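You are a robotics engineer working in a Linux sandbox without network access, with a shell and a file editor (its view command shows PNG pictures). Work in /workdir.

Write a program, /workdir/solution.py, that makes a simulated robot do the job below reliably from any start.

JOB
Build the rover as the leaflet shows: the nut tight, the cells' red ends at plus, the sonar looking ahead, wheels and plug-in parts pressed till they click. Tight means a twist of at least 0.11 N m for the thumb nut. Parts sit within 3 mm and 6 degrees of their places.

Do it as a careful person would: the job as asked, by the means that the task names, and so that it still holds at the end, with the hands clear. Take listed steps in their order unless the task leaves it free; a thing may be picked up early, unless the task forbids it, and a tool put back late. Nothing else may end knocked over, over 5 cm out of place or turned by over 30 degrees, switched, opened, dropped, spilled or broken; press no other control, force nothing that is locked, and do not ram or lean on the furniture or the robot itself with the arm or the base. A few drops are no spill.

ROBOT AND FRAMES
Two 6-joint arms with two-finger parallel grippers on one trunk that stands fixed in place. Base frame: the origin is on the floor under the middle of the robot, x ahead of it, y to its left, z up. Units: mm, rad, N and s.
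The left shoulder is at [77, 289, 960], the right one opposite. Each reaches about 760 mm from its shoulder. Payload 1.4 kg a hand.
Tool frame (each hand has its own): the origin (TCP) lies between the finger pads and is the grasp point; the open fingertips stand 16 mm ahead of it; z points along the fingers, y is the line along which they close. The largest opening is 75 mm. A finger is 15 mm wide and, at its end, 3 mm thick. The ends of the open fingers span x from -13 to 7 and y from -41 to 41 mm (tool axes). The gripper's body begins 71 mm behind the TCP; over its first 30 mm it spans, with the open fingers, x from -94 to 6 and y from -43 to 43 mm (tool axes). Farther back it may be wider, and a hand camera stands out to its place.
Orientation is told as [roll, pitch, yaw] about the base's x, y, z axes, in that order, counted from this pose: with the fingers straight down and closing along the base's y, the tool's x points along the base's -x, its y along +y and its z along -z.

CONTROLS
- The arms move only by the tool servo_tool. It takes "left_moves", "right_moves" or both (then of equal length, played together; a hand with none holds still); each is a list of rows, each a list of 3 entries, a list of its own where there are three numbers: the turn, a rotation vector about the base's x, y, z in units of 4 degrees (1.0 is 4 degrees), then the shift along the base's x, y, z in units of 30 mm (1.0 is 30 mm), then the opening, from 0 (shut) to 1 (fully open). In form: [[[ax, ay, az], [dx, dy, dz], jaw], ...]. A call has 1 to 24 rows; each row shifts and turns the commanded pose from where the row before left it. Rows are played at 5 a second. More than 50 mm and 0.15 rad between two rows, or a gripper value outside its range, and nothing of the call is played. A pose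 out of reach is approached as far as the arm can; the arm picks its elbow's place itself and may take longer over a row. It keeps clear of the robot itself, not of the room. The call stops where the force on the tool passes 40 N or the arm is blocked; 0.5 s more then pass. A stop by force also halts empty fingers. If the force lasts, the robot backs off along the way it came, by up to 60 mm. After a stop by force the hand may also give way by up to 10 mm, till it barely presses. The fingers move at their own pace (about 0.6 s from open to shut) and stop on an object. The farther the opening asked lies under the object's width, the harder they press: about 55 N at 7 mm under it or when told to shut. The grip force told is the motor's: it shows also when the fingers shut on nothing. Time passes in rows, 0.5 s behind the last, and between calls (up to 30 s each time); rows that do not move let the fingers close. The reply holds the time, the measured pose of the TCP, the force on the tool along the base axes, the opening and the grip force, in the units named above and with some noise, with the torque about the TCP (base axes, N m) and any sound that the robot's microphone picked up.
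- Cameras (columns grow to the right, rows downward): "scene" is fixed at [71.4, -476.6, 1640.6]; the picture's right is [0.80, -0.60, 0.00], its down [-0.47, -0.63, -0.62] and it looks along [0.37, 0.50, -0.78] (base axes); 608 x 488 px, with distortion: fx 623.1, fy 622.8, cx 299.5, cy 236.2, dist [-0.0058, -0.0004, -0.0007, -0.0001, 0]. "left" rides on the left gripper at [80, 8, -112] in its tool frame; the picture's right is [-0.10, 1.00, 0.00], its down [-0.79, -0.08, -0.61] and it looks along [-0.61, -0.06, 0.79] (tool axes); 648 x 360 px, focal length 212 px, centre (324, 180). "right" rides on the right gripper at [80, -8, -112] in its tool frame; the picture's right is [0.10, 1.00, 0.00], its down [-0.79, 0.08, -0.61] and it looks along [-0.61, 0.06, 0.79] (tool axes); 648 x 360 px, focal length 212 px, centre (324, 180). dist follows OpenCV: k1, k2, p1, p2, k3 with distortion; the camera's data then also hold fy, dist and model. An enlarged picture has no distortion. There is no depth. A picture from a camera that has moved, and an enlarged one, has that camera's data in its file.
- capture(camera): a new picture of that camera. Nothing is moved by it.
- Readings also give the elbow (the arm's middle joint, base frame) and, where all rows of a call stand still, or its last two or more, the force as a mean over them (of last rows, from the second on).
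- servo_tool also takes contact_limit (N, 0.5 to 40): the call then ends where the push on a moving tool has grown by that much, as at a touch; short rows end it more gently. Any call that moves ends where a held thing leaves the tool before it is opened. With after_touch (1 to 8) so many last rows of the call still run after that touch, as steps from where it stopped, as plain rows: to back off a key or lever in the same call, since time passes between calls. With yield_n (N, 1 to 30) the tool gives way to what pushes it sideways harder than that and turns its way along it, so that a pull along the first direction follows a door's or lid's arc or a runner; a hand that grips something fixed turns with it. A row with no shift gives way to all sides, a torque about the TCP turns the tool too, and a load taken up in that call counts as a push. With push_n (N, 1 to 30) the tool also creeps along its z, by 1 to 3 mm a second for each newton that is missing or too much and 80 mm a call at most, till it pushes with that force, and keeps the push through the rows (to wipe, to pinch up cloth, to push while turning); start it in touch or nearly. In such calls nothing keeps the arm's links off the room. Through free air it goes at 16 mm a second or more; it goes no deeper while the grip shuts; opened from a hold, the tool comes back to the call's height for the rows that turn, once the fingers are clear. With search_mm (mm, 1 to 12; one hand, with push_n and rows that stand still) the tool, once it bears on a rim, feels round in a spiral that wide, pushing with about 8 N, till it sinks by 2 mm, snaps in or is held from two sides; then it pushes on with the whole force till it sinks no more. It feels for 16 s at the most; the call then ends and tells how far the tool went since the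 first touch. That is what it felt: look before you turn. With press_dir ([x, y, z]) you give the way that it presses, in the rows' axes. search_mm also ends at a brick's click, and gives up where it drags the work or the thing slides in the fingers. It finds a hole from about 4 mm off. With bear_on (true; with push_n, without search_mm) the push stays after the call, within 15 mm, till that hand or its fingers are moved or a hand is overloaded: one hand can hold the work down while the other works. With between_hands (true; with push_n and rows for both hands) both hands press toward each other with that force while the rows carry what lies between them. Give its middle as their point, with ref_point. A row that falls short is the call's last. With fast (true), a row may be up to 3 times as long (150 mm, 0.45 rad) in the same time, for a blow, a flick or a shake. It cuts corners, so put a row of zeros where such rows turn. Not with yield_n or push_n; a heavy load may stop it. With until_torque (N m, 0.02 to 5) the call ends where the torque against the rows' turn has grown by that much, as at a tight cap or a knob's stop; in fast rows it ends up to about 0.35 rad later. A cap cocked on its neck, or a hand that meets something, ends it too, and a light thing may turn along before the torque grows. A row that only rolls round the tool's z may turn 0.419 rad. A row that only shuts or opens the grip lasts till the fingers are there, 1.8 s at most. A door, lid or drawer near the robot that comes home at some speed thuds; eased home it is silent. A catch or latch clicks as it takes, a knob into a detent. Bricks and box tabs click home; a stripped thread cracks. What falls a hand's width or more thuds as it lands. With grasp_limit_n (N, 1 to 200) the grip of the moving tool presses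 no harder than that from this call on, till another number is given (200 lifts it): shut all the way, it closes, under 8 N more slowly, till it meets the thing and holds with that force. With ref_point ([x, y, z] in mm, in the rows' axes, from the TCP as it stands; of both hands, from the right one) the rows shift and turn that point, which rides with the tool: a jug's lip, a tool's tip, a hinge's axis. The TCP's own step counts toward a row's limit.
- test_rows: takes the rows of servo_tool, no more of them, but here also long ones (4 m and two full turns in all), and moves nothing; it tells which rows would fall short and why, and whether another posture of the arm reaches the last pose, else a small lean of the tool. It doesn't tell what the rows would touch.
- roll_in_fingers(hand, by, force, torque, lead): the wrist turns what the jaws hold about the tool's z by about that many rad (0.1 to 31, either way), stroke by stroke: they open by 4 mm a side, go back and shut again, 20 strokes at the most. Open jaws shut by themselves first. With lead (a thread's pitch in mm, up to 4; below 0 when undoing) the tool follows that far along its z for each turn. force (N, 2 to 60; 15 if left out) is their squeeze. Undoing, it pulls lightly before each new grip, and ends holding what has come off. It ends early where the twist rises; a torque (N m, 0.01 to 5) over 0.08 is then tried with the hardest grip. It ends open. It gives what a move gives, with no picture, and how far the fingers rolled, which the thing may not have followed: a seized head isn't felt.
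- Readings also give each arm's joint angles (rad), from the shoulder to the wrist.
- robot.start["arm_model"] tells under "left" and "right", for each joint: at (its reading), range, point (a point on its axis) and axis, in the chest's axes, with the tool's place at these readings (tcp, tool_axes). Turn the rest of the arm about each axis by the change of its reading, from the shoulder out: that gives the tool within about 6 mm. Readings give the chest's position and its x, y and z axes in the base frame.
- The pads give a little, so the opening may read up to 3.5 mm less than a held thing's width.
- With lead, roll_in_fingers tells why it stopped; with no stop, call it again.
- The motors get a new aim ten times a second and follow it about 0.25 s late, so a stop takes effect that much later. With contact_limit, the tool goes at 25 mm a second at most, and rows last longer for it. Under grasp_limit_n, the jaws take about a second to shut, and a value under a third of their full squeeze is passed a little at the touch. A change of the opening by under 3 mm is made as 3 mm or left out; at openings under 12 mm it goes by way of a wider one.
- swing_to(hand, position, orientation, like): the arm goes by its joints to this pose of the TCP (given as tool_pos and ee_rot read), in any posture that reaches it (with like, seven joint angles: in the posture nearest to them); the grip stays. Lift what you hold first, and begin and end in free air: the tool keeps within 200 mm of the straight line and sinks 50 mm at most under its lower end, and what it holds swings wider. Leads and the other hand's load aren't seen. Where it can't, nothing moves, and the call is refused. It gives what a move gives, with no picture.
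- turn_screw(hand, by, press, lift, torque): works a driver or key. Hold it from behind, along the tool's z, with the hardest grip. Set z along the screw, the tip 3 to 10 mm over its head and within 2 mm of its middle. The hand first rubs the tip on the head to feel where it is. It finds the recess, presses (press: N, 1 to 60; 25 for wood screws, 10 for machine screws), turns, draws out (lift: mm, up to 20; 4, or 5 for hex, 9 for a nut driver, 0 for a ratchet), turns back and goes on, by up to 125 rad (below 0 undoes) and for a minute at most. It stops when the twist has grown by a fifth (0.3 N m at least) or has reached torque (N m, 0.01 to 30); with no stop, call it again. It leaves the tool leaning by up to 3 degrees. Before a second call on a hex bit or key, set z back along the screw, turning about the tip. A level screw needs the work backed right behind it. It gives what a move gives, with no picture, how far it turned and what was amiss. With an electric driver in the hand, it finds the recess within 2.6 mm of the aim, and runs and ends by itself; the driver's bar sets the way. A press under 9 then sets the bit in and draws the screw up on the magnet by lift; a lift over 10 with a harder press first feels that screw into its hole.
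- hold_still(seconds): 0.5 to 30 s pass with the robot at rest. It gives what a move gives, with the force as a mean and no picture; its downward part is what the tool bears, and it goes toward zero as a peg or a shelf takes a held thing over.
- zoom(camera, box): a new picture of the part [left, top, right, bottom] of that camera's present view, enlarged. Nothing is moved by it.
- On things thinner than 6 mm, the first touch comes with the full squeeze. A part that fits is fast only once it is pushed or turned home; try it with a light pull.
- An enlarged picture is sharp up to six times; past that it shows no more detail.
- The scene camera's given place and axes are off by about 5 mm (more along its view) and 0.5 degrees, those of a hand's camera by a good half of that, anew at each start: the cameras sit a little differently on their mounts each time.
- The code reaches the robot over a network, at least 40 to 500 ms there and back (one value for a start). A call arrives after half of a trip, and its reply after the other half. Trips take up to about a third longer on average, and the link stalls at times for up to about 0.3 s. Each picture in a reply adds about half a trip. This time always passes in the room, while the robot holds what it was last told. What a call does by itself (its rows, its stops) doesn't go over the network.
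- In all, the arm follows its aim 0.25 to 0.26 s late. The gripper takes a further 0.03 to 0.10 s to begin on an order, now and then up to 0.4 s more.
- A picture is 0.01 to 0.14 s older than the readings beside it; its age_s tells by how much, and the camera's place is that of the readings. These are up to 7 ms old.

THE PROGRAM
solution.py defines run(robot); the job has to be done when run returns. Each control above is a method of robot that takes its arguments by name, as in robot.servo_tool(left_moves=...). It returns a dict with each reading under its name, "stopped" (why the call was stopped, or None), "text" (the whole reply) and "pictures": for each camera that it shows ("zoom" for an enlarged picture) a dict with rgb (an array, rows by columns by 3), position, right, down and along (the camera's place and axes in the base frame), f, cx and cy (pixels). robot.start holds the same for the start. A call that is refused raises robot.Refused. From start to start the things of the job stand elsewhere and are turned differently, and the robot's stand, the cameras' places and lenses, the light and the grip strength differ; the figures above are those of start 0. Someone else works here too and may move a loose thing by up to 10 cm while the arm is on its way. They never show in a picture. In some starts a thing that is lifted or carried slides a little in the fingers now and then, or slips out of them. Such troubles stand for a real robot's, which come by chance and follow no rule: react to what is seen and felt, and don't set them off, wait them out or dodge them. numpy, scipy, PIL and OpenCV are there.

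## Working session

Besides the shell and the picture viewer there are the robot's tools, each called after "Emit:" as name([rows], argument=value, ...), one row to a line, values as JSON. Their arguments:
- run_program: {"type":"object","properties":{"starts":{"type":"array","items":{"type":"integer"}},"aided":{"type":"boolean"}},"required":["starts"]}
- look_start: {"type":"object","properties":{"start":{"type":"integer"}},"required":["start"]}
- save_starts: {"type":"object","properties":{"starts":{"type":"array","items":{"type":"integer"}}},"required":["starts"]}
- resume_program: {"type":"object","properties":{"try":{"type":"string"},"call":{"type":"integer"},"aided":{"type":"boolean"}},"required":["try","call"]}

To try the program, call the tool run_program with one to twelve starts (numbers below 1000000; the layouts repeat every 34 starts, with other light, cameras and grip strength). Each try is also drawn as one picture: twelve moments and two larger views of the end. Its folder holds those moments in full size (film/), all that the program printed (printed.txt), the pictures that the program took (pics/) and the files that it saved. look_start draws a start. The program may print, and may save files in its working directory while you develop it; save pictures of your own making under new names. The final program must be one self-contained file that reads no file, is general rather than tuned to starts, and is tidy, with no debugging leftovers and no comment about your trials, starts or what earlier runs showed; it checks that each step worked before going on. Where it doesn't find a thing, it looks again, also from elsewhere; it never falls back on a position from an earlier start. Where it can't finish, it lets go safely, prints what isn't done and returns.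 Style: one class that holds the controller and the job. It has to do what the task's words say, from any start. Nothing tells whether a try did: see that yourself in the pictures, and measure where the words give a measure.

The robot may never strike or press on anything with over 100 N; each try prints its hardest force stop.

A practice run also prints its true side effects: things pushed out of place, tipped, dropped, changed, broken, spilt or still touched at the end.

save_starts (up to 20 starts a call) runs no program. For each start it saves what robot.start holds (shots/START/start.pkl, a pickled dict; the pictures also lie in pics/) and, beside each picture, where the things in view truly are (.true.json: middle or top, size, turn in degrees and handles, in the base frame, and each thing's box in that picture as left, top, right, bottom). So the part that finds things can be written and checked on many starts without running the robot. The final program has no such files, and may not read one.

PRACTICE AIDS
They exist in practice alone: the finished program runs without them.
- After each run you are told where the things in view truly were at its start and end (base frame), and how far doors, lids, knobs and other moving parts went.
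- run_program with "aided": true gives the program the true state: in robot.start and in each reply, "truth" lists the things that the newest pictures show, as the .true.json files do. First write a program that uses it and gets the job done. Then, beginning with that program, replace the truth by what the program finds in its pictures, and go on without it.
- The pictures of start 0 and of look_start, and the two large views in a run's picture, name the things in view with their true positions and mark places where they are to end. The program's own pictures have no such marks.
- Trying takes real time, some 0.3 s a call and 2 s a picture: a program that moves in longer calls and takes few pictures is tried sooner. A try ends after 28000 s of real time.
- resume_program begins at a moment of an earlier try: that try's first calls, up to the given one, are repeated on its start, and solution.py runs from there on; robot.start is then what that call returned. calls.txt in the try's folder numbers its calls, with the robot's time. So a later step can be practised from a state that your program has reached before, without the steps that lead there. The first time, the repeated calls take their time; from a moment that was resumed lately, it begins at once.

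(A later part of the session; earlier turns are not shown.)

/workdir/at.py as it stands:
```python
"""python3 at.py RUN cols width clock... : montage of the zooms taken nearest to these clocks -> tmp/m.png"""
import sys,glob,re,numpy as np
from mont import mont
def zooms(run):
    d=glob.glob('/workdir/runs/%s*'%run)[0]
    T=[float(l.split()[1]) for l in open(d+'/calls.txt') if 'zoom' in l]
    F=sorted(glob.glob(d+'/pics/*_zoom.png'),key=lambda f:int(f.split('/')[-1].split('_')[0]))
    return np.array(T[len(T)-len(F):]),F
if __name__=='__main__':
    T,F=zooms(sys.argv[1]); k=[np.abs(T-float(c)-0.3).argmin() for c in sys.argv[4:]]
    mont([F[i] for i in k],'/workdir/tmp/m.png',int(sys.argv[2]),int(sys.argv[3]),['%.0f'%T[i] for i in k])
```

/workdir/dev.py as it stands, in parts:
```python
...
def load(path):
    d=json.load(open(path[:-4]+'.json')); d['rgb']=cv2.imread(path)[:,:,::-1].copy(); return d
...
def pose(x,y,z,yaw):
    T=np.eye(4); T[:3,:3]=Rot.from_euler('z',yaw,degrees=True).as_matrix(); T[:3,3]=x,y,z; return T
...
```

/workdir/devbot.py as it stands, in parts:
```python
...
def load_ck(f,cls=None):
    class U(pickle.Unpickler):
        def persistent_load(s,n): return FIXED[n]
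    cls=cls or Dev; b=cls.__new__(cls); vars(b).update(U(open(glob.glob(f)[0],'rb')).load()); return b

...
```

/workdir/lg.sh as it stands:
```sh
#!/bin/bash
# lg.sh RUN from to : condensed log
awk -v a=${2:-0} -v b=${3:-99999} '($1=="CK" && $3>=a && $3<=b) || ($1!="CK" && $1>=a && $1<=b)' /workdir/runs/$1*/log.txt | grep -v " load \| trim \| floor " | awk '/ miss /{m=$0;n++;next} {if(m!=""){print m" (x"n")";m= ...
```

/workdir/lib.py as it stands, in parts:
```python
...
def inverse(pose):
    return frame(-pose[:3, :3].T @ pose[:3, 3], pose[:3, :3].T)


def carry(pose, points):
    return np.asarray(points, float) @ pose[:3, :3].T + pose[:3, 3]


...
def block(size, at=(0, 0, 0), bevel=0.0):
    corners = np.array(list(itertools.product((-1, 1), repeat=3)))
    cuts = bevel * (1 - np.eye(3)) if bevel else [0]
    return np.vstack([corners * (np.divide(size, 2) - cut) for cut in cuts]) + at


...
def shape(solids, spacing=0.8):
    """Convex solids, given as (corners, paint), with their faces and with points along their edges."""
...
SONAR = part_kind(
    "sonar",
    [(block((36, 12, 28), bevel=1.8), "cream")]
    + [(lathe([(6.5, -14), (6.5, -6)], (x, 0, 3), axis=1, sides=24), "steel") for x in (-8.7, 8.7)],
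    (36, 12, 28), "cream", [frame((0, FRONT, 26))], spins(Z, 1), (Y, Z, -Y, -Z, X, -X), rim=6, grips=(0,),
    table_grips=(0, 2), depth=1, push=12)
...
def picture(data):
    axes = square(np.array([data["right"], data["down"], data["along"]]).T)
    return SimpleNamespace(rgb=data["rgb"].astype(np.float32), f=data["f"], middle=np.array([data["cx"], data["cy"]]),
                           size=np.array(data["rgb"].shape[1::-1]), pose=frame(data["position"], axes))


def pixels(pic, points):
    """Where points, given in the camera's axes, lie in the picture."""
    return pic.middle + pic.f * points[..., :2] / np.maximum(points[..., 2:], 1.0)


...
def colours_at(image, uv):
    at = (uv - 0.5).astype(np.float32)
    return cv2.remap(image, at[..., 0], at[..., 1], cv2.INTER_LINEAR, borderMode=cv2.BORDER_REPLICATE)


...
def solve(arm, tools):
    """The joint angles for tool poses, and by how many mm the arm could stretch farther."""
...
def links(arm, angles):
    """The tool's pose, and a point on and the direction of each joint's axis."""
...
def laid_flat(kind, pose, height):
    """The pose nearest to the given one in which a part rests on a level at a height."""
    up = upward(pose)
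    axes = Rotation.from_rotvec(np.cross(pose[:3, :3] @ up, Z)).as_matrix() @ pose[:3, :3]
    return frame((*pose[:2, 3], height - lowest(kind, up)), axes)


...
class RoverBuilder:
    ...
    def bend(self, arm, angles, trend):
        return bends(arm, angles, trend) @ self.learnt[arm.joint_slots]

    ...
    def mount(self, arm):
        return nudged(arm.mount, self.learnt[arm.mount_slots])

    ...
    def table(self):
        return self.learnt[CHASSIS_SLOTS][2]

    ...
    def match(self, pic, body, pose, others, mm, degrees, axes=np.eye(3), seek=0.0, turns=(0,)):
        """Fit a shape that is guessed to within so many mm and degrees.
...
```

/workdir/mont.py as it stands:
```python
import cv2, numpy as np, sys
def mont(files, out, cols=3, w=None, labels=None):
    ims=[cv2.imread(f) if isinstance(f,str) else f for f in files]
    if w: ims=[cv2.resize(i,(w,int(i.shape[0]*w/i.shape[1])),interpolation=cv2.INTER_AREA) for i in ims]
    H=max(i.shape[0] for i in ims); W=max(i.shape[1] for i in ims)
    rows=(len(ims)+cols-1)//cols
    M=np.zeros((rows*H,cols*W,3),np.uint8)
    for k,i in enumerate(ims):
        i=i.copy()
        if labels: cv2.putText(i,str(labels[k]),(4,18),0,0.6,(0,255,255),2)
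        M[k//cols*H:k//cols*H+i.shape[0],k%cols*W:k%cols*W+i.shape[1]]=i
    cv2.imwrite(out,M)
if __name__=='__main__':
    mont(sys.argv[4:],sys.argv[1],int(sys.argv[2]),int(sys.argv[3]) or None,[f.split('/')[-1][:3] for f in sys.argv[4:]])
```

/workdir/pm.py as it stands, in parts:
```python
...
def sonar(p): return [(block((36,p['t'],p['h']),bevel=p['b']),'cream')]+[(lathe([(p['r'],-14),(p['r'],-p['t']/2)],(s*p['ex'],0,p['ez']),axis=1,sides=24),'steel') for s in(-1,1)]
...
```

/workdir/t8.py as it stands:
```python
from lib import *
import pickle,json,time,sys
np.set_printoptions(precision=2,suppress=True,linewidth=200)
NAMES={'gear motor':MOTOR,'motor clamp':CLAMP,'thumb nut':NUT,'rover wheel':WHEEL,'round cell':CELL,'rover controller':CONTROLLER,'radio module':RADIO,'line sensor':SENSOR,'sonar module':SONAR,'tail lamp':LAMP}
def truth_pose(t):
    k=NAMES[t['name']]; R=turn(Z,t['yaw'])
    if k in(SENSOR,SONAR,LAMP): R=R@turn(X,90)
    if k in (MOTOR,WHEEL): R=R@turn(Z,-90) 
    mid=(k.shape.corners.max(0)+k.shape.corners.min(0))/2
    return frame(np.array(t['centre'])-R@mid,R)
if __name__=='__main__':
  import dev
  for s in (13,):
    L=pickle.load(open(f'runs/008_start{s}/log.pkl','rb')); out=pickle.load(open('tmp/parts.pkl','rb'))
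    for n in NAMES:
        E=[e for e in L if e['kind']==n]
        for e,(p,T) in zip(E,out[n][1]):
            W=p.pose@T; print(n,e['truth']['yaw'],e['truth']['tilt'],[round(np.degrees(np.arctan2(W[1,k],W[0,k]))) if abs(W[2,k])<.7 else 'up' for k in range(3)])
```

```bash
cd /workdir; cat runs/055_start0/log.txt | grep -v " trim \| load " | cut -c1-150 | awk '$1<1620' | tail -70
```

```text
1400.0 plan wheel left [381. 215.] [24. 24.] 16.0
1406.4 part wheel 0.86 217 [-1.3 -6.6  1.2 -0.4  0.1  0.2] sw 0.23
1413.2 part wheel 0.77 240 [-0.6  3.   0.5  0.   0.  -1. ] sw 0.13
1418.1 grip 16.0 15.8 [ 0.1  0.   1.5  0.  -0.4  0. ]
1438.1 part wheel 0.95 224 [ 3.  -3.4  0.7  0.2 -0.1 -0.6] sw 0.13
1438.1 plan wheel left SEAT [12. 12.] 43.0
1444.9 part wheel 0.94 509 [-1.3  0.6  0.5  0.  -0.   0.2] sw 0.17
1449.7 part wheel 0.95 537 [-0.6  0.5  0.3 -0.1 -0.   0.1] sw 0.09
1452.5 grip 43.0 42.5 [-0.1  0.   1.2  0.   0.1 -0. ]
1464.2 miss [ 5.  -0.3 25.   0.2  0.7  0.3]
1466.7 miss [-4.  -3.1 -4.8 -1.1  1.2 -0.1]
1469.3 miss [-1.5 -2.9 -4.7 -0.8  0.7 -0.4]
1472.0 miss [ 0.8 -2.2 -2.7 -0.6  0.  -0.2]
1474.7 miss [-0.7 -2.8 -2.3 -0.5  0.5 -0.1]
1477.5 miss [ 1.6  1.4  1.8  0.3 -0.3 -0.3]
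1480.1 miss [ 0.6  1.7  0.5  0.4  0.2 -0. ]
1482.8 miss [-0.8 -0.9 -3.  -0.2  0.6 -0.1]
1482.8 miss [ 5.8 -3.9  1.6 -0.   0.8  0.1]
1490.1 miss [ 4.7 -6.7 -0.6 -0.5  0.3  0.6]
1490.1 beside -2.7
1492.3 miss [-0.7  0.3  6.3  0.1 -0.5  0.2]
1495.0 miss [ 0.6  2.6  5.   0.5 -0.6 -0.2]
1497.7 miss [-0.5  0.4  1.1 -0.1 -0.5  0.2]
1497.7 miss [ 6.  -0.6  5.7  0.1 -0.4  0.3]
1504.7 miss [ 3.9 -4.  -0.7 -0.7  1.  -0.8]
1504.7 beside -0.6
1507.4 miss [-0.6 -0.7 -0.9 -0.7  0.7 -0.4]
1510.0 miss [-0.6 -0.6 -0.8 -0.8  0.6 -0.4]
1512.8 miss [-0.6 -0.5 -0.8 -0.7  0.6 -0.3]
1512.8 miss [-0.6 -0.4 -0.8 -0.8  0.5 -0.4]
1512.8 force [ 0.38 -2.03  1.29] [431.62  87.71]
1519.7 miss [-1.9 -1.  -2.5 -0.5  0.1  0. ]
1522.4 miss [-3.4 -3.5 -4.  -1.   0.4  0. ]
1525.1 miss [ 0.6  0.4 -2.9  0.2 -0.5  0.1]
1527.8 miss [-0.3 -1.2 -2.1 -0.1 -0.4 -0. ]
1527.8 miss [ 6.4 -4.1  2.4  0.1 -0.1  0.2]
1535.1 miss [ 5.9 -4.6 -0.5 -0.   1.   0.4]
1535.1 beside 0.1
1537.7 miss [ 5.4 -4.2 -0.4 -0.6  0.1  0.7]
1540.4 miss [-0.7 -0.2 -0.6 -0.4  0.4  1.3]
1543.1 miss [-0.8 -0.2 -0.6 -0.4  0.4  1.2]
1543.1 miss [-0.7 -0.  -0.6 -0.4  0.3  1.2]
1543.1 force [ 0.56 -1.96  1.28] [432.29  88.44]
1549.8 miss [-1.7 -1.6 -0.3 -0.4 -0.  -0.1]
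1552.5 miss [-1.5 -1.1 -2.2 -0.3  0.   0. ]
1555.2 miss [-1.2 -0.3 -1.8 -0.1 -0.2 -0.1]
1555.2 miss [ 5.5 -3.2  2.8  0.1 -0.   0.2]
1562.6 miss [ 4.8 -4.8 -0.8 -0.5  0.8  0.3]
1562.6 beside -0.9
1565.2 miss [ 4.5 -4.6 -0.8 -0.9  0.2  0.6]
1568.0 miss [ 0.5 -2.9 -0.8 -0.9  0.6  0.8]
1568.0 miss [ 0.5 -3.  -0.8 -0.9  0.6  0.9]
1568.0 force [-2.34  0.54  0.47] [431.7   87.73]
1574.8 miss [-1.7 -2.5 -1.6 -0.5  0.  -0.2]
1577.4 miss [-2.  -2.7 -5.1 -0.3  0.2  0. ]
1580.1 miss [-3.  -3.3 -0.7 -0.1 -0.1 -0. ]
1582.7 miss [-2.6 -2.4 -3.4  0.2 -0.2  0.1]
1585.4 miss [-1.8 -2.1 -3.5  0.3 -0.5  0.1]
1588.1 miss [-1.1 -0.9 -3.2  0.6 -0.6 -0. ]
1588.1 miss [ 5.5 -3.8  1.3  0.7 -0.5  0. ]
1595.3 miss [ 5.1 -4.2 -0.6  0.4  0.9  0.2]
1595.3 beside 0.0
1598.0 miss [ 0.9 -1.5 -0.5  0.3  0.7  0.7]
1600.7 miss [ 0.7 -1.4 -0.5  0.2  0.6  0.8]
1603.3 miss [ 0.5 -1.2 -0.5  0.1  0.4  0.8]
1603.3 miss [ 0.4 -1.2 -0.5  0.1  0.4  0.9]
1603.3 force [ 1.02 -2.77  2.75] [433.08  87.85]
1610.3 miss [-1.3 -2.1  1.  -0.3 -0.1 -0. ]
1612.9 miss [-1.1 -0.2 -0.5  0.2 -0.1 -0. ]
1612.9 miss [ 5.5 -3.1  4.   0.4  0.   0. ]
```

```bash
cd /workdir; cat runs/055_start0/log.txt | grep -v " trim \| load " | cut -c1-150 | awk '$1>=1612 && $1<1720' | tail -50; ./lg.sh 055 1720 | grep -v "tips\| bear [0-9]*  " | head -150
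```

```text
1612.9 miss [-1.1 -0.2 -0.5  0.2 -0.1 -0. ]
1612.9 miss [ 5.5 -3.1  4.   0.4  0.   0. ]
1620.2 miss [ 2.9 -6.5 -0.5 -0.3  0.9  0.4]
1620.2 beside -3.8
1622.5 miss [-0.6 -1.1  4.7  0.2 -0.3  0.1]
1625.3 miss [ 0.3  0.8  1.6  0.7 -0.6 -0.1]
1625.3 miss [ 6.9  0.5  6.1  0.8 -0.5 -0.2]
1632.6 miss [ 3.7 -4.5 -0.4 -0.5  0.9 -0. ]
1632.6 beside -1.3
1634.9 miss [-2.8 -3.4  1.  -0.1  0.2 -0.1]
1637.5 miss [-1.6 -2.4 -1.5  0.2  0.   0.1]
1640.2 miss [-2.6 -0.2 -4.9  0.5 -0.1  0.2]
1643.0 miss [-2.7 -1.5 -4.1  0.4 -0.2  0.2]
1645.7 miss [-3.  -3.3 -3.2  0.1 -0.5  0.2]
1648.3 miss [-2.7 -2.7 -1.5  0.6 -0.7  0.2]
1651.0 miss [-2.5 -3.7 -4.7  0.5 -0.9  0.2]
1653.7 miss [-2.5 -3.4 -2.1  0.9 -1.3  0.2]
1656.3 miss [-3.  -4.  -4.7  0.9 -1.2  0.3]
1659.0 miss [ 4.4 -1.9 -0.1  1.3 -1.4  0.2]
1665.5 miss [ 4.9 -2.4 -0.3  1.3  0.9  0.3]
1665.5 beside 1.6
1667.8 miss [ 0.2 -2.2  3.1  0.1 -0.2 -0.1]
1670.6 miss [ 1.5  0.5  0.8  0.7 -0.4 -0.2]
1673.3 miss [-1.1 -1.7 -3.3  0.4  0.1  0.2]
1676.0 miss [-1.7 -1.9 -0.9  0.7  0.1  0.2]
1678.7 miss [-1.9 -2.  -1.1  0.7  0.1  0. ]
1681.3 miss [-0.7 -0.5 -1.4  1.  -0.2  0.1]
1681.3 miss [ 5.8 -0.9  3.2  1.1 -0.2  0.1]
1688.4 miss [ 4.5 -4.  -0.3  0.4  1.   0.2]
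1688.4 beside -0.2
1691.0 miss [ 0.4 -1.7  0.1 -0.4 -0.2  1.1]
1693.7 miss [-1.4 -0.3 -0.  -0.3 -0.4  1.1]
1697.1 miss [-8.2 -0.5  0.2 -0.1 -2.   0.6]
1697.1 force [ 3.57 -2.57 -0.49] [433.68  88.95]
1703.5 inspect wheel 0.93 376 [ 3.4 -0.6 -0.5 -0.1  3.  -0. ] loose [ 3.8 -0.6 -0.9] sw 0.13 d 176
1708.5 inspect wheel 0.94 177 [-1.  -0.  -0.  -0.   0.3 -0.3] loose [-1.  -0.  -0.2] sw 0.07 d 220
1708.5 inspect wheel 0.73 423 [ 3.4 -0.6 -0.2 -0.1  1.9 -0.4] loose [ 3.6 -0.5 -0.9] sw 0.10 d 220
1750.8 gripped [42.5, 42.5]
1752.7 bear 10 [7, 8]
1754.3 bear 13 [10, 12]
1756.0 bear 16 [13, 13]
1757.6 bear 19 [16, 16]
1759.3 bear 22 [18, 20]
1761.0 bear 25 [21, 22]
1762.7 heard snap
1762.7 bear 28 snap [23, 25]
1764.3 bear 32 [27, 28]
1785.2 inspect wheel 0.95 327 [0.2 -0.4 -0.2 -0.1 0.4 -0. ] loose [0.1 -0.3 -0.8] sw 0.10 d 213
1785.2 inspect wheel 0.80 348 [0.4 -0.5 -0.1 -0.1 -0.1 0.1] loose [0.5 -0.4 -0.4] sw 0.14 d 216
CK 1023 1785 mount the cell
1785.2 plan cell left SEAT [0. 0.] 18.0
1795.0 part cell 0.79 261 [5.2 -2.3 -0.4 0.9 -0.2 0.1] sw -0.03
1799.4 part cell 0.58 384 [0.2 0.1 -0.8 0.1 0. -0.4] sw -0.36
1804.4 grip 18.0 16.6 [0. 0. 1.7 0. -0.7 -0. ]
1831.0 miss [1.1 -0.6 -9.3 -1.9 -0.2 1.1] (x7)
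1831.0 force [-1. 0. 5.3] [428.79 88.99]
1837.4 bear 12 [8]
1839.1 heard snap
1839.1 bear 15 snap [10]
1847.4 inspect cell 0.81 201 [0.5 -0.1 -0.4 -0. 0.4 0.9] loose [1.7 -0.1 -2.3] sw -0.04 d 190
CK 1059 1847 mount the cell
1847.4 plan cell left SEAT [0. 0.] 18.0
1852.8 part cell 0.83 263 [1.6 -7.7 -0.9 0.9 -0.1 -0.4] sw -0.06
1863.2 part cell 0.57 353 [0.4 2.5 -1.4 0.2 0. -0.1] sw -0.32
1868.5 grip 18.0 16.6 [1.1 0. 0.1 0. -1. -0. ]
1898.7 miss [1.1 -0.4 -9.6 -1.7 -0.5 -0.1] (x8)
1898.7 force [-0.5 -1.3 4. ] [427.71 91.66]
1905.0 bear 12 [10]
1906.6 bear 15 [11]
1908.3 heard snap
1908.3 bear 18 snap [12]
1916.5 inspect cell 0.81 189 [0.8 -0.3 -1.7 -0.1 1.4 0.2] loose [1.7 -0.3 -3.1] sw -0.04 d 189
CK 1100 1916 mount the controller
1916.5 plan controller right SEAT [12. 12.] 28.0
1928.2 part controller 0.96 605 [1.4 -2. 0.5 0. -0.2 -0.5] sw 0.01
1934.6 part controller 0.95 556 [-0.6 0.2 0.2 0.1 -0. -0.1] sw -0.02
1939.5 grip 28.0 27.0 [0.2 0. -1.2 -0. 0.2 -0. ]
1972.6 miss [0.7 -0.1 -3.3 -0.8 -0.9 -0.2] (x8)
1972.6 force [-0.2 -0.2 4.2] [428.38 92.57]
1979.0 bear 16 [14]
1980.6 heard snap
1980.6 bear 19 snap [18]
1988.7 inspect controller 0.84 560 [0.5 -0. 0.4 -0. -0.6 0.1] loose [1.2 0. 1.3] sw 0.08 d 176
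CK 1141 1989 mount the radio
1988.7 plan radio right SEAT [0. 0.] 18.0
1993.5 part radio 0.86 396 [-0.2 -1.2 0. 0. -0. -0.3] sw -0.02
1999.8 part radio 0.81 396 [-0.4 -0.1 0.1 -0.1 -0.1 0.1] sw -0.06
2002.6 grip 18.0 17.3 [0.1 0. -0.2 0. 0.1 0. ]
2023.6 miss [-0.6 0.2 -0.2 -0. 0.3 0.1] (x5)
2028.0 heard snap
2028.0 miss [0. -0.4 -4.6 -1. -0.9 -0.1] (x1)
2028.0 force [-0.2 -2.5 4.7] [428.36 93.8 ]
2034.2 bear 16 [15]
2035.9 bear 19 [20]
2037.5 bear 22 [21]
2039.3 bear 25 [23]
2041.0 bear 28 [26]
2042.6 bear 31 [28]
2044.3 bear 34 [31]
2045.8 halted stopped in row 3 (right hand): the arm was blocked; the commanded pose is now the measured one [array([0.6, 0.2, 4.3
2050.2 recover
CK 1183 2059 press the radio home
2071.3 inspect radio 0.76 342 [-0.1 -0.1 -0. -0. -0.2 0.5] loose [-0. -0. -0.2] sw -0.01 d 187
2080.5 bear 16 [13]
2082.2 bear 19 [18]
2083.8 bear 22 [20]
2085.5 bear 25 [23]
2087.2 bear 28 [25]
2088.8 bear 31 [28]
2090.5 bear 34 [30]
2092.2 bear 37 [31]
2093.9 bear 40 [34]
2095.6 bear 43 [37]
2099.9 inspect radio 0.77 372 [-0.1 -0.1 0.1 0.5 -0.5 0.8] loose [-0. -0. -0.1] sw -0.03 d 201
CK 1204 2100 mount the line sensor
2111.0 part line sensor 0.60 372 [0.7 -2.7 0. 0.3 -0.1 -0.3] sw 0.03
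2111.0 ends [71.7 0. ]
2111.0 plan line sensor right [383. -49.] [39. 51.] 14.0
2120.9 part line sensor 0.80 264 [-0.5 2.1 -0. 0.1 -0. -0.2] sw -0.01
2125.1 part line sensor 0.68 272 [0.2 1. 0.4 0. 0. 0.2] sw -0.03
2127.9 grip 14.0 13.0 [-0.7 0. 1.2 -0. 0.3 -0. ]
2153.8 part line sensor 0.83 357 [3.8 4. 1.5 0.3 0. 0.1] sw -0.03
2153.8 plan line sensor right SEAT [0. 0.] 14.0
2159.4 part line sensor 0.91 357 [-3.3 -3. -0.1 0. 0. -0.3] sw -0.05
2163.7 part line sensor 0.85 361 [0.6 0.3 -0. 0.1 0.1 0.2] sw -0.02
2166.5 grip 14.0 13.0 [-0. 0. 0.7 0. 0.1 -0. ]
2189.5 miss [0.6 -0.2 -0.9 -1.3 0.2 -0.5] (x6)
2189.5 force [-1.3 0. 5.3] [428.51 93.69]
2203.5 miss [0.1 -0.7 -1.6 0. -1. 0.1] (x3)
2203.5 force [-1.2 -1. 5.9] [427.53 94.36]
2232.1 miss [0.3 -1.2 -1.3 0.5 -0.7 0.3] (x8)
2232.1 force [-1.5 -1.9 6. ] [427.84 93.56]
2266.1 miss [-0.2 0. -6.9 -1.9 -1.7 -0. ] (x10)
2266.1 force [0. -0.8 5.4] [428.64 92.59]
2271.9 bear 12 [12]
2273.5 bear 15 [15]
2275.2 bear 18 [18]
2276.9 bear 21 [20]
2278.7 bear 24 [22]
2280.4 heard snap
2280.4 bear 27 snap [25]
2288.6 inspect line sensor 0.67 209 [0.2 0.2 0.1 1.2 -0.6 0. ] loose [1.3 0.2 1.9] sw -0.04 d 182
CK 1318 2289 mount the line sensor
2295.4 part line sensor 0.70 410 [2.5 2.3 1. -0.1 -0.1 -0.1] sw 0.06
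2295.4 ends [36.6 0. ]
2295.4 plan line sensor right [383. -49.] [36. 36.] 26.0
2302.4 part line sensor 0.70 377 [2.1 -5.6 1.5 0.2 0. 0.1] sw 0.11
2308.7 part line sensor 0.62 377 [-3.3 1.4 -1.8 -0.1 0.1 -1.3] sw -0.02
2315.8 grip 26.0 25.2 [2.6 0. 0.8 0. -0.6 -0. ]
2336.6 part line sensor 0.73 377 [-0.2 -0.4 0.5 0.2 -0.1 0.3] sw -0.02
2336.6 plan line sensor right [381. 221.] [39. 51.] 14.0
2344.0 part line sensor 0.90 264 [-2.5 -2.7 -0. 0. -0. -0.2] sw -0.05
2350.4 part line sensor 0.78 277 [-0.1 -0.1 -0.1 0. -0.1 -0. ] sw -0.05
2353.2 grip 14.0 13.0 [0.1 0. -0.2 -0. 0.3 0. ]
2379.1 part line sensor 0.86 357 [-0.4 1.2 0.6 0.1 -0. 0.1] sw -0.05
2379.1 plan line sensor left SEAT [0. 0.] 14.0
2393.1 part line sensor 0.91 357 [-0.9 -1.3 -0.2 -0.2 -0. -0.4] sw -0.05
2397.6 part line sensor 0.89 362 [0.3 -0.5 -0.2 -0.3 -0.1 -0.3] sw -0.04
2400.4 grip 14.0 13.0 [-0.1 0. 0.9 0. -0. 0. ]
2423.6 miss [-0.2 -6.2 5.4 -8. 1. -0.5] (x6)
2423.6 force [0.7 0.3 7.8] [428.64 91.99]
2451.4 miss [-0.8 -0.9 -1.6 -0.1 1.6 -0.2] (x8)
2451.4 force [-0.1 1. 7. ] [427.8 92.65]
2471.0 miss [0. 0.7 -7. 0.2 0.8 0.3] (x5)
2471.0 force [0.9 -0.4 1.2] [426.57 92.49]
2476.5 bear 12 [10]
2478.2 bear 15 [14]
2480.0 bear 18 [15]
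2481.6 bear 21 [18]
2483.2 bear 24 [19]
2485.0 bear 27 [23]
2486.6 heard snap
2486.6 bear 30 snap [25]
2494.7 inspect line sensor 0.68 259 [-0.2 0.1 0.1 0.3 1.4 -0.3] loose [-0.2 0.2 -0. ] sw -0.05 d 191
CK 1437 2495 mount the tail lamp
2494.7 plan tail lamp right [383. -49.] [24. 24.] 35.0
2507.6 part tail lamp 0.87 306 [1.5 -3.5 1.1 -0.3 -0. -0.6] sw 0.00
2518.2 part tail lamp 0.74 311 [-0.9 2. 1.5 -0.1 -0. 0.2] sw 0.01
2523.0 grip 35.0 34.2 [-1.5 0. -1.8 0. -0.5 0. ]
2542.6 part tail lamp 0.88 312 [3.5 0.7 0.5 0.1 -0.1 0.2] sw -0.00
2542.6 plan tail lamp right [383. -49.] [48. 42.] 15.6
2549.4 part tail lamp 0.69 178 [0.1 -1. 0.5 -0.2 0.1 0.3] sw 0.13
2555.8 part tail lamp 0.14 141 [0.7 0.2 0.6 0.1 -0. 1.4] sw 0.00
2558.8 grip 15.6 14.8 [0.3 0. 0.4 -0. -0.2 0. ]
2582.4 part tail lamp 0.91 129 [1. 0.2 0.1 0. -0. 0.2] sw 0.08
2582.4 plan tail lamp left SEAT [12. 12.] 15.6
2594.9 part tail lamp 0.81 188 [-0.3 2.4 0.1 -0.1 -0.2 -0.9] sw 0.09
```

```bash
cd /workdir; ./lg.sh 055 2594 | grep -v "tips\| bear [0-9]*  " | head -70; ls runs/055_start0/v2[678]*; python3 mont.py tmp/m.png 2 640 $(ls runs/055_start0/v2[78]*sonar* runs/055_start0/v27*part* | head -4)
```

```text
2594.9 part tail lamp 0.81 188 [-0.3 2.4 0.1 -0.1 -0.2 -0.9] sw 0.09
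2605.7 part tail lamp 0.62 276 [-1.8 -1.2 -0.8 0. -0.6 0.2] sw -0.03
2610.9 grip 15.6 15.1 [-0.2 0. -1.3 -0. -0.2 -0. ]
2638.5 miss [-0.9 -1.4 -0.9 0.1 2.1 -0.1] (x7)
2638.5 force [-3.1 1.7 4.4] [427.07 92.2 ]
2652.9 miss [-0.4 -1.6 -0.9 -1.1 0.3 -0.1] (x3)
2652.9 force [3.3 -1.2 7.8] [426.99 91.49]
2673.0 miss [0.1 1. -9.8 -0.5 1.4 -0.1] (x5)
2673.0 force [-1.2 0.6 4. ] [427.06 92.95]
2679.0 bear 12 [12]
2680.6 bear 15 [12]
2682.3 heard snap
2682.3 bear 18 snap [15]
2690.5 inspect tail lamp 0.82 178 [-0.3 0.2 1.4 0.4 -0.2 0.2] loose [-0.7 -1.1 3.3] sw -0.01 d 178
CK 1546 2690 mount the sonar
2702.8 part sonar 0.39 623 [6.1 -2.4 1.1 0.1 -0.2 -0.4] sw 0.03
2702.8 recover
CK 1556 2714 find the sonar
2718.1 clue sonar 0.73 [510. -76. 756.] [-0. 1. -0.]
CK 1561 2718 mount the sonar
2727.0 part sonar 0.35 659 [1.7 -1.7 0.3 -0.1 -0.1 -0. ] sw 0.03
2727.0 recover
CK 1568 2737 find the sonar
2741.4 clue sonar 0.66 [509. -78. 755.] [0. 1. -0.]
CK 1573 2741 mount the sonar
2749.2 part sonar 0.42 585 [2.3 1.6 0.9 -0.1 -0.1 0.2] sw 0.04
2749.2 recover
CK 1581 2760 find the sonar
2764.2 clue sonar 0.86 [512. -74. 756.] [0. 1. -0.]
CK 1586 2764 mount the sonar
2770.9 part sonar 0.36 662 [0. -3.7 0.2 -0.1 -0.2 -0.2] sw 0.05
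2770.9 recover
CK 1593 2780 find the sonar
2785.8 clue sonar 0.82 [509. -76. 756.] [-0. 1. 0.]
CK 1598 2786 mount the sonar
2791.7 part sonar 0.47 630 [0.1 -0.4 0.3 -0. 0. -0.1] sw 0.03
2791.7 recover
CK 1605 2801 find the sonar
2805.3 clue sonar 0.62 [510. -76. 755.] [0. 1. 0.]
CK 1610 2805 mount the sonar
2814.1 part sonar 0.49 635 [1.7 -0.1 1.1 0. -0.1 0.3] sw 0.05
2814.1 recover
CK 1620 2830 find the sonar
2845.0 clue sonar 0.90 [510. -78. 756.] [0. 1. -0.]
runs/055_start0/v2605_part.jpg
runs/055_start0/v2613_load.jpg
runs/055_start0/v2619_load.jpg
runs/055_start0/v2621_load.jpg
runs/055_start0/v2624_load.jpg
runs/055_start0/v2627_load.jpg
runs/055_start0/v2630_load.jpg
runs/055_start0/v2633_load.jpg
runs/055_start0/v2638_load.jpg
runs/055_start0/v2645_load.jpg
runs/055_start0/v2648_load.jpg
runs/055_start0/v2652_load.jpg
runs/055_start0/v2659_load.jpg
runs/055_start0/v2662_load.jpg
runs/055_start0/v2665_load.jpg
runs/055_start0/v2668_load.jpg
runs/055_start0/v2673_load.jpg
runs/055_start0/v2690_inspect.jpg
runs/055_start0/v2702_part.jpg
runs/055_start0/v2718_sonar_0.73.jpg
runs/055_start0/v2727_part.jpg
runs/055_start0/v2741_sonar_0.66.jpg
runs/055_start0/v2749_part.jpg
runs/055_start0/v2764_sonar_0.86.jpg
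runs/055_start0/v2770_part.jpg
runs/055_start0/v2785_sonar_0.82.jpg
runs/055_start0/v2791_part.jpg
runs/055_start0/v2805_sonar_0.62.jpg
runs/055_start0/v2814_part.jpg
runs/055_start0/v2845_sonar_0.90.jpg
```

View /workdir/tmp/m.png

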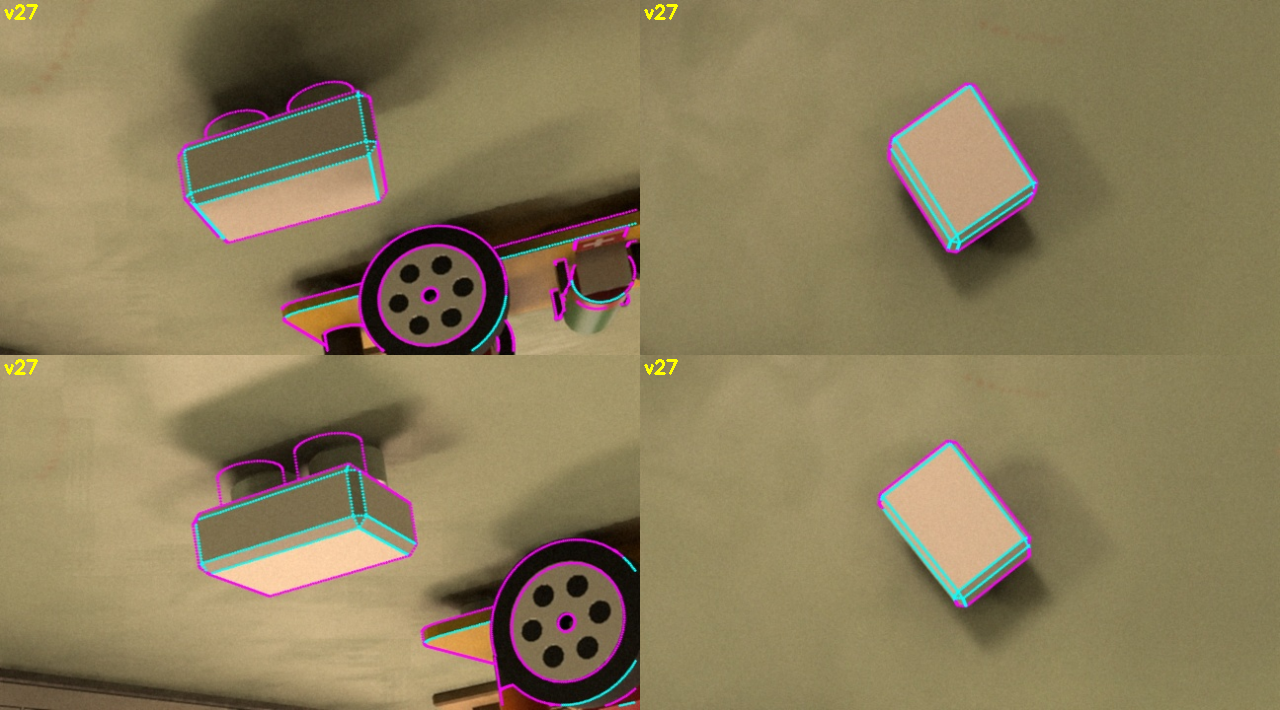

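```bash
cd /workdir; python3 at.py 055 2 648 2702.8 2727 2749.2 2770.9 2791.7 2814.1; python3 - <<'EOF'
import cv2,numpy as np
im=cv2.imread('/workdir/tmp/m.png'); cv2.imwrite('/workdir/tmp/m.png',(255*(im/255.)**0.6).astype(np.uint8))
EOF
cat src/b_shapes.py | sed -n 1,80p | grep -n "PAINT\|PALETTE\|cream\|steel" ; cat calib.py | head -50
```

```text
4:PAINTS = {
7:    "green": (45, 115, 55), "orange": (205, 85, 20), "cream": (205, 198, 170), "wood": (175, 130, 80),
8:    "gold": (165, 125, 35), "steel": (135, 140, 125), "finger": (45, 45, 40), "unsure": (0, 0, 0),
10:PAINT = {name: i for i, name in enumerate(PAINTS)}
11:PALETTE = np.array(list(PAINTS.values()), float)
42:        paints.append(PAINT[paint])
49:                    facts = np.r_[unit(b - a), faces[i, :3], faces[j, :3], PAINT[paint]]
64:    depth, paint = np.full(len(rays), np.inf), np.full(len(rays), PAINT["table"])
from lib import *
import dev,pickle,glob
np.set_printoptions(precision=2,suppress=True,linewidth=200)
def ids(solids,spacing=0.8):
    out=[];base=0
    for corners,paint in solids:
        hull=ConvexHull(corners); faces=hull.equations
        for i,others in enumerate(hull.neighbors):
            for k,j in enumerate(others):
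                if i<j and faces[i,:3]@faces[j,:3]<0.9999:
                    ia,ib=np.delete(hull.simplices[i],k); n=max(1,round(np.linalg.norm(corners[ib]-corners[ia])/spacing))
                    out+=[(base+ia,base+ib,(t+.5)/n) for t in range(n)]
        base+=len(corners)
    return np.array(out)
def calibrate(fn,P,views,free=None,iters=3,reaches=(1.5,1,0.6),others=None,weight=spread(20,10)):
    """views: list of [pic,pose] or [pic,pose,others]"""
    free=free or list(P)
    for it in range(iters):
        S=fn(P); B=shape(S); I=ids(S); V0=np.vstack([c for c,_ in S]); D=[]
        for k in free:
            d=(np.vstack([c for c,_ in fn(dict(P,**{k:P[k]+1e-3}))])-V0)/1e-3
            D.append(d[I[:,0].astype(int)]*(1-I[:,2:])+d[I[:,1].astype(int)]*I[:,2:])
        D=np.array(D); A=np.eye(len(free))*0.5; b=np.zeros(len(free)); sc=[]
        for v in views:
            r=fit(v[0],B,v[1],v[2] if len(v)>2 else (),reaches=reaches,weight=weight); sc.append(r.score)
            if r.score<0.2: continue
            v[1]=r.pose; J=slopes(v[0],r.edges,r.pose)
            K=np.einsum('kij,ij->ik',D[:,r.edges.index],J[:,:3]@r.pose[:3,:3])
            s=v[0].f/np.median(carry(r.pose,r.edges.points)[:,2])
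            w=r.sure/(1+(r.misses/max(1,(0.6 if it<iters-1 else 0.25)*s))**2)**2/10
            N=(J.T*w)@J+weight; K2=K-J@np.linalg.solve(N,(J.T*w)@K)
            A+=(K2.T*w)@K2; b+=(K2.T*w)@r.misses
        d=np.linalg.solve(A,b)
        for k,x in zip(free,d): P[k]=P[k]+x
    print('scores',np.percentile(sc,[0,10,50,100]),', '.join(f'{k}={P[k]:.2f}' for k in free))
    return P
```

View /workdir/tmp/m.png

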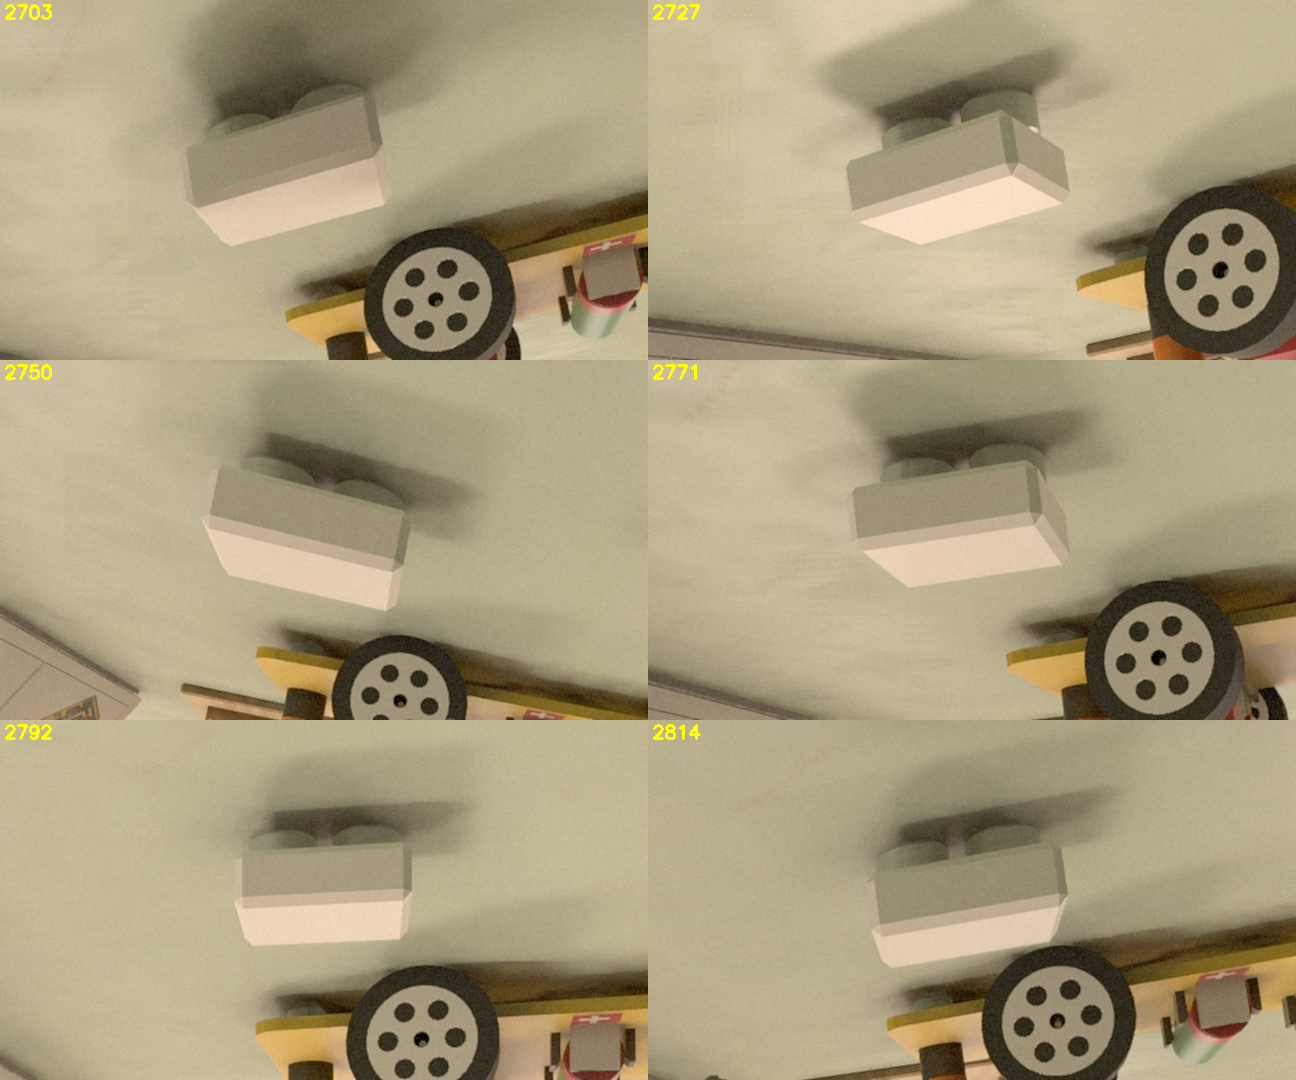

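```bash
cd /workdir; cat > t26.py <<'EOF'
from devbot import *
import at,json,dev
from PIL import Image
T,F=at.zooms('055')
b=load_ck(sorted(glob.glob('runs/055_start0/ck_1546*'))[-1]); a=b.arms[1]
son=[p for p in b.parts if p.kind is SONAR][0]; print(son.pose)
BODY=shape([(block((36,12,28),bevel=1.8),'cream')],0.6)
outs=[];V=[]
for c in (2702.8,2727,2749.2,2770.9,2791.7,2814.1):
    f=F[np.abs(T-c-0.3).argmin()]; d=json.load(open(f[:-3]+'json')); d['rgb']=np.array(Image.open(f))[...,:3]; pic=picture(d)
    m=solve(a.as_read,pic.pose@inverse(a.mount))[0]; pic.pose=links(a,m+b.bend(a,m,np.zeros(6)))[0]@b.mount(a)
    r=b.match(pic,BODY,laid_flat(SONAR,son.pose,b.table()),[],(4,4,1),(.5,.5,3),seek=12)
    print(c,round(r.score,2),r.pose[:3,3],inverse(r.local)[:3,3].round()); V.append((pic,r.local))
    g=np.arange(-24,24,0.1); P=np.array([[(x,-14,z) for x in g] for z in g[::-1]])
    im=colours_at(pic.rgb,pixels(pic,carry(r.local,P))); im=np.clip((im-im.min())*2.5,0,255).astype(np.uint8)[...,::-1].copy()
    for z,col in ((3,(255,0,255)),(-3,(0,255,255))):
        for x in (-8.7,8.7):
            for t in np.arange(0,6.28,0.2): cv2.circle(im,(int((x+24+6.5*np.cos(t))*10),int((24-z+6.5*np.sin(t))*10)),1,col,-1)
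    outs.append(im)
cv2.imwrite('tmp/m.png',np.vstack([np.hstack(outs[:3]),np.hstack(outs[3:])])); pickle.dump([(dict(vars(p)),l) for p,l in V],open('tmp/sonar.pkl','wb'))
EOF
python3 t26.py
```

```text
[[ -1.    -0.     0.09 506.7 ]
 [  0.09  -0.     1.   -76.09]
 [  0.     1.     0.   757.95]
 [  0.     0.     0.     1.  ]]
2702.8 0.41 [510.54 -77.96 756.08] [  18.   65. -152.]
2727 0.42 [510.92 -78.39 755.81] [  95.   74. -208.]
2749.2 0.5 [510.95 -78.47 756.36] [  17.   59. -162.]
2770.9 0.44 [511.52 -78.56 756.82] [  56.   78. -210.]
2791.7 0.54 [509.76 -76.61 756.74] [   8.   97. -271.]
2814.1 0.59 [510.32 -77.75 756.18] [  -7.   59. -203.]
```

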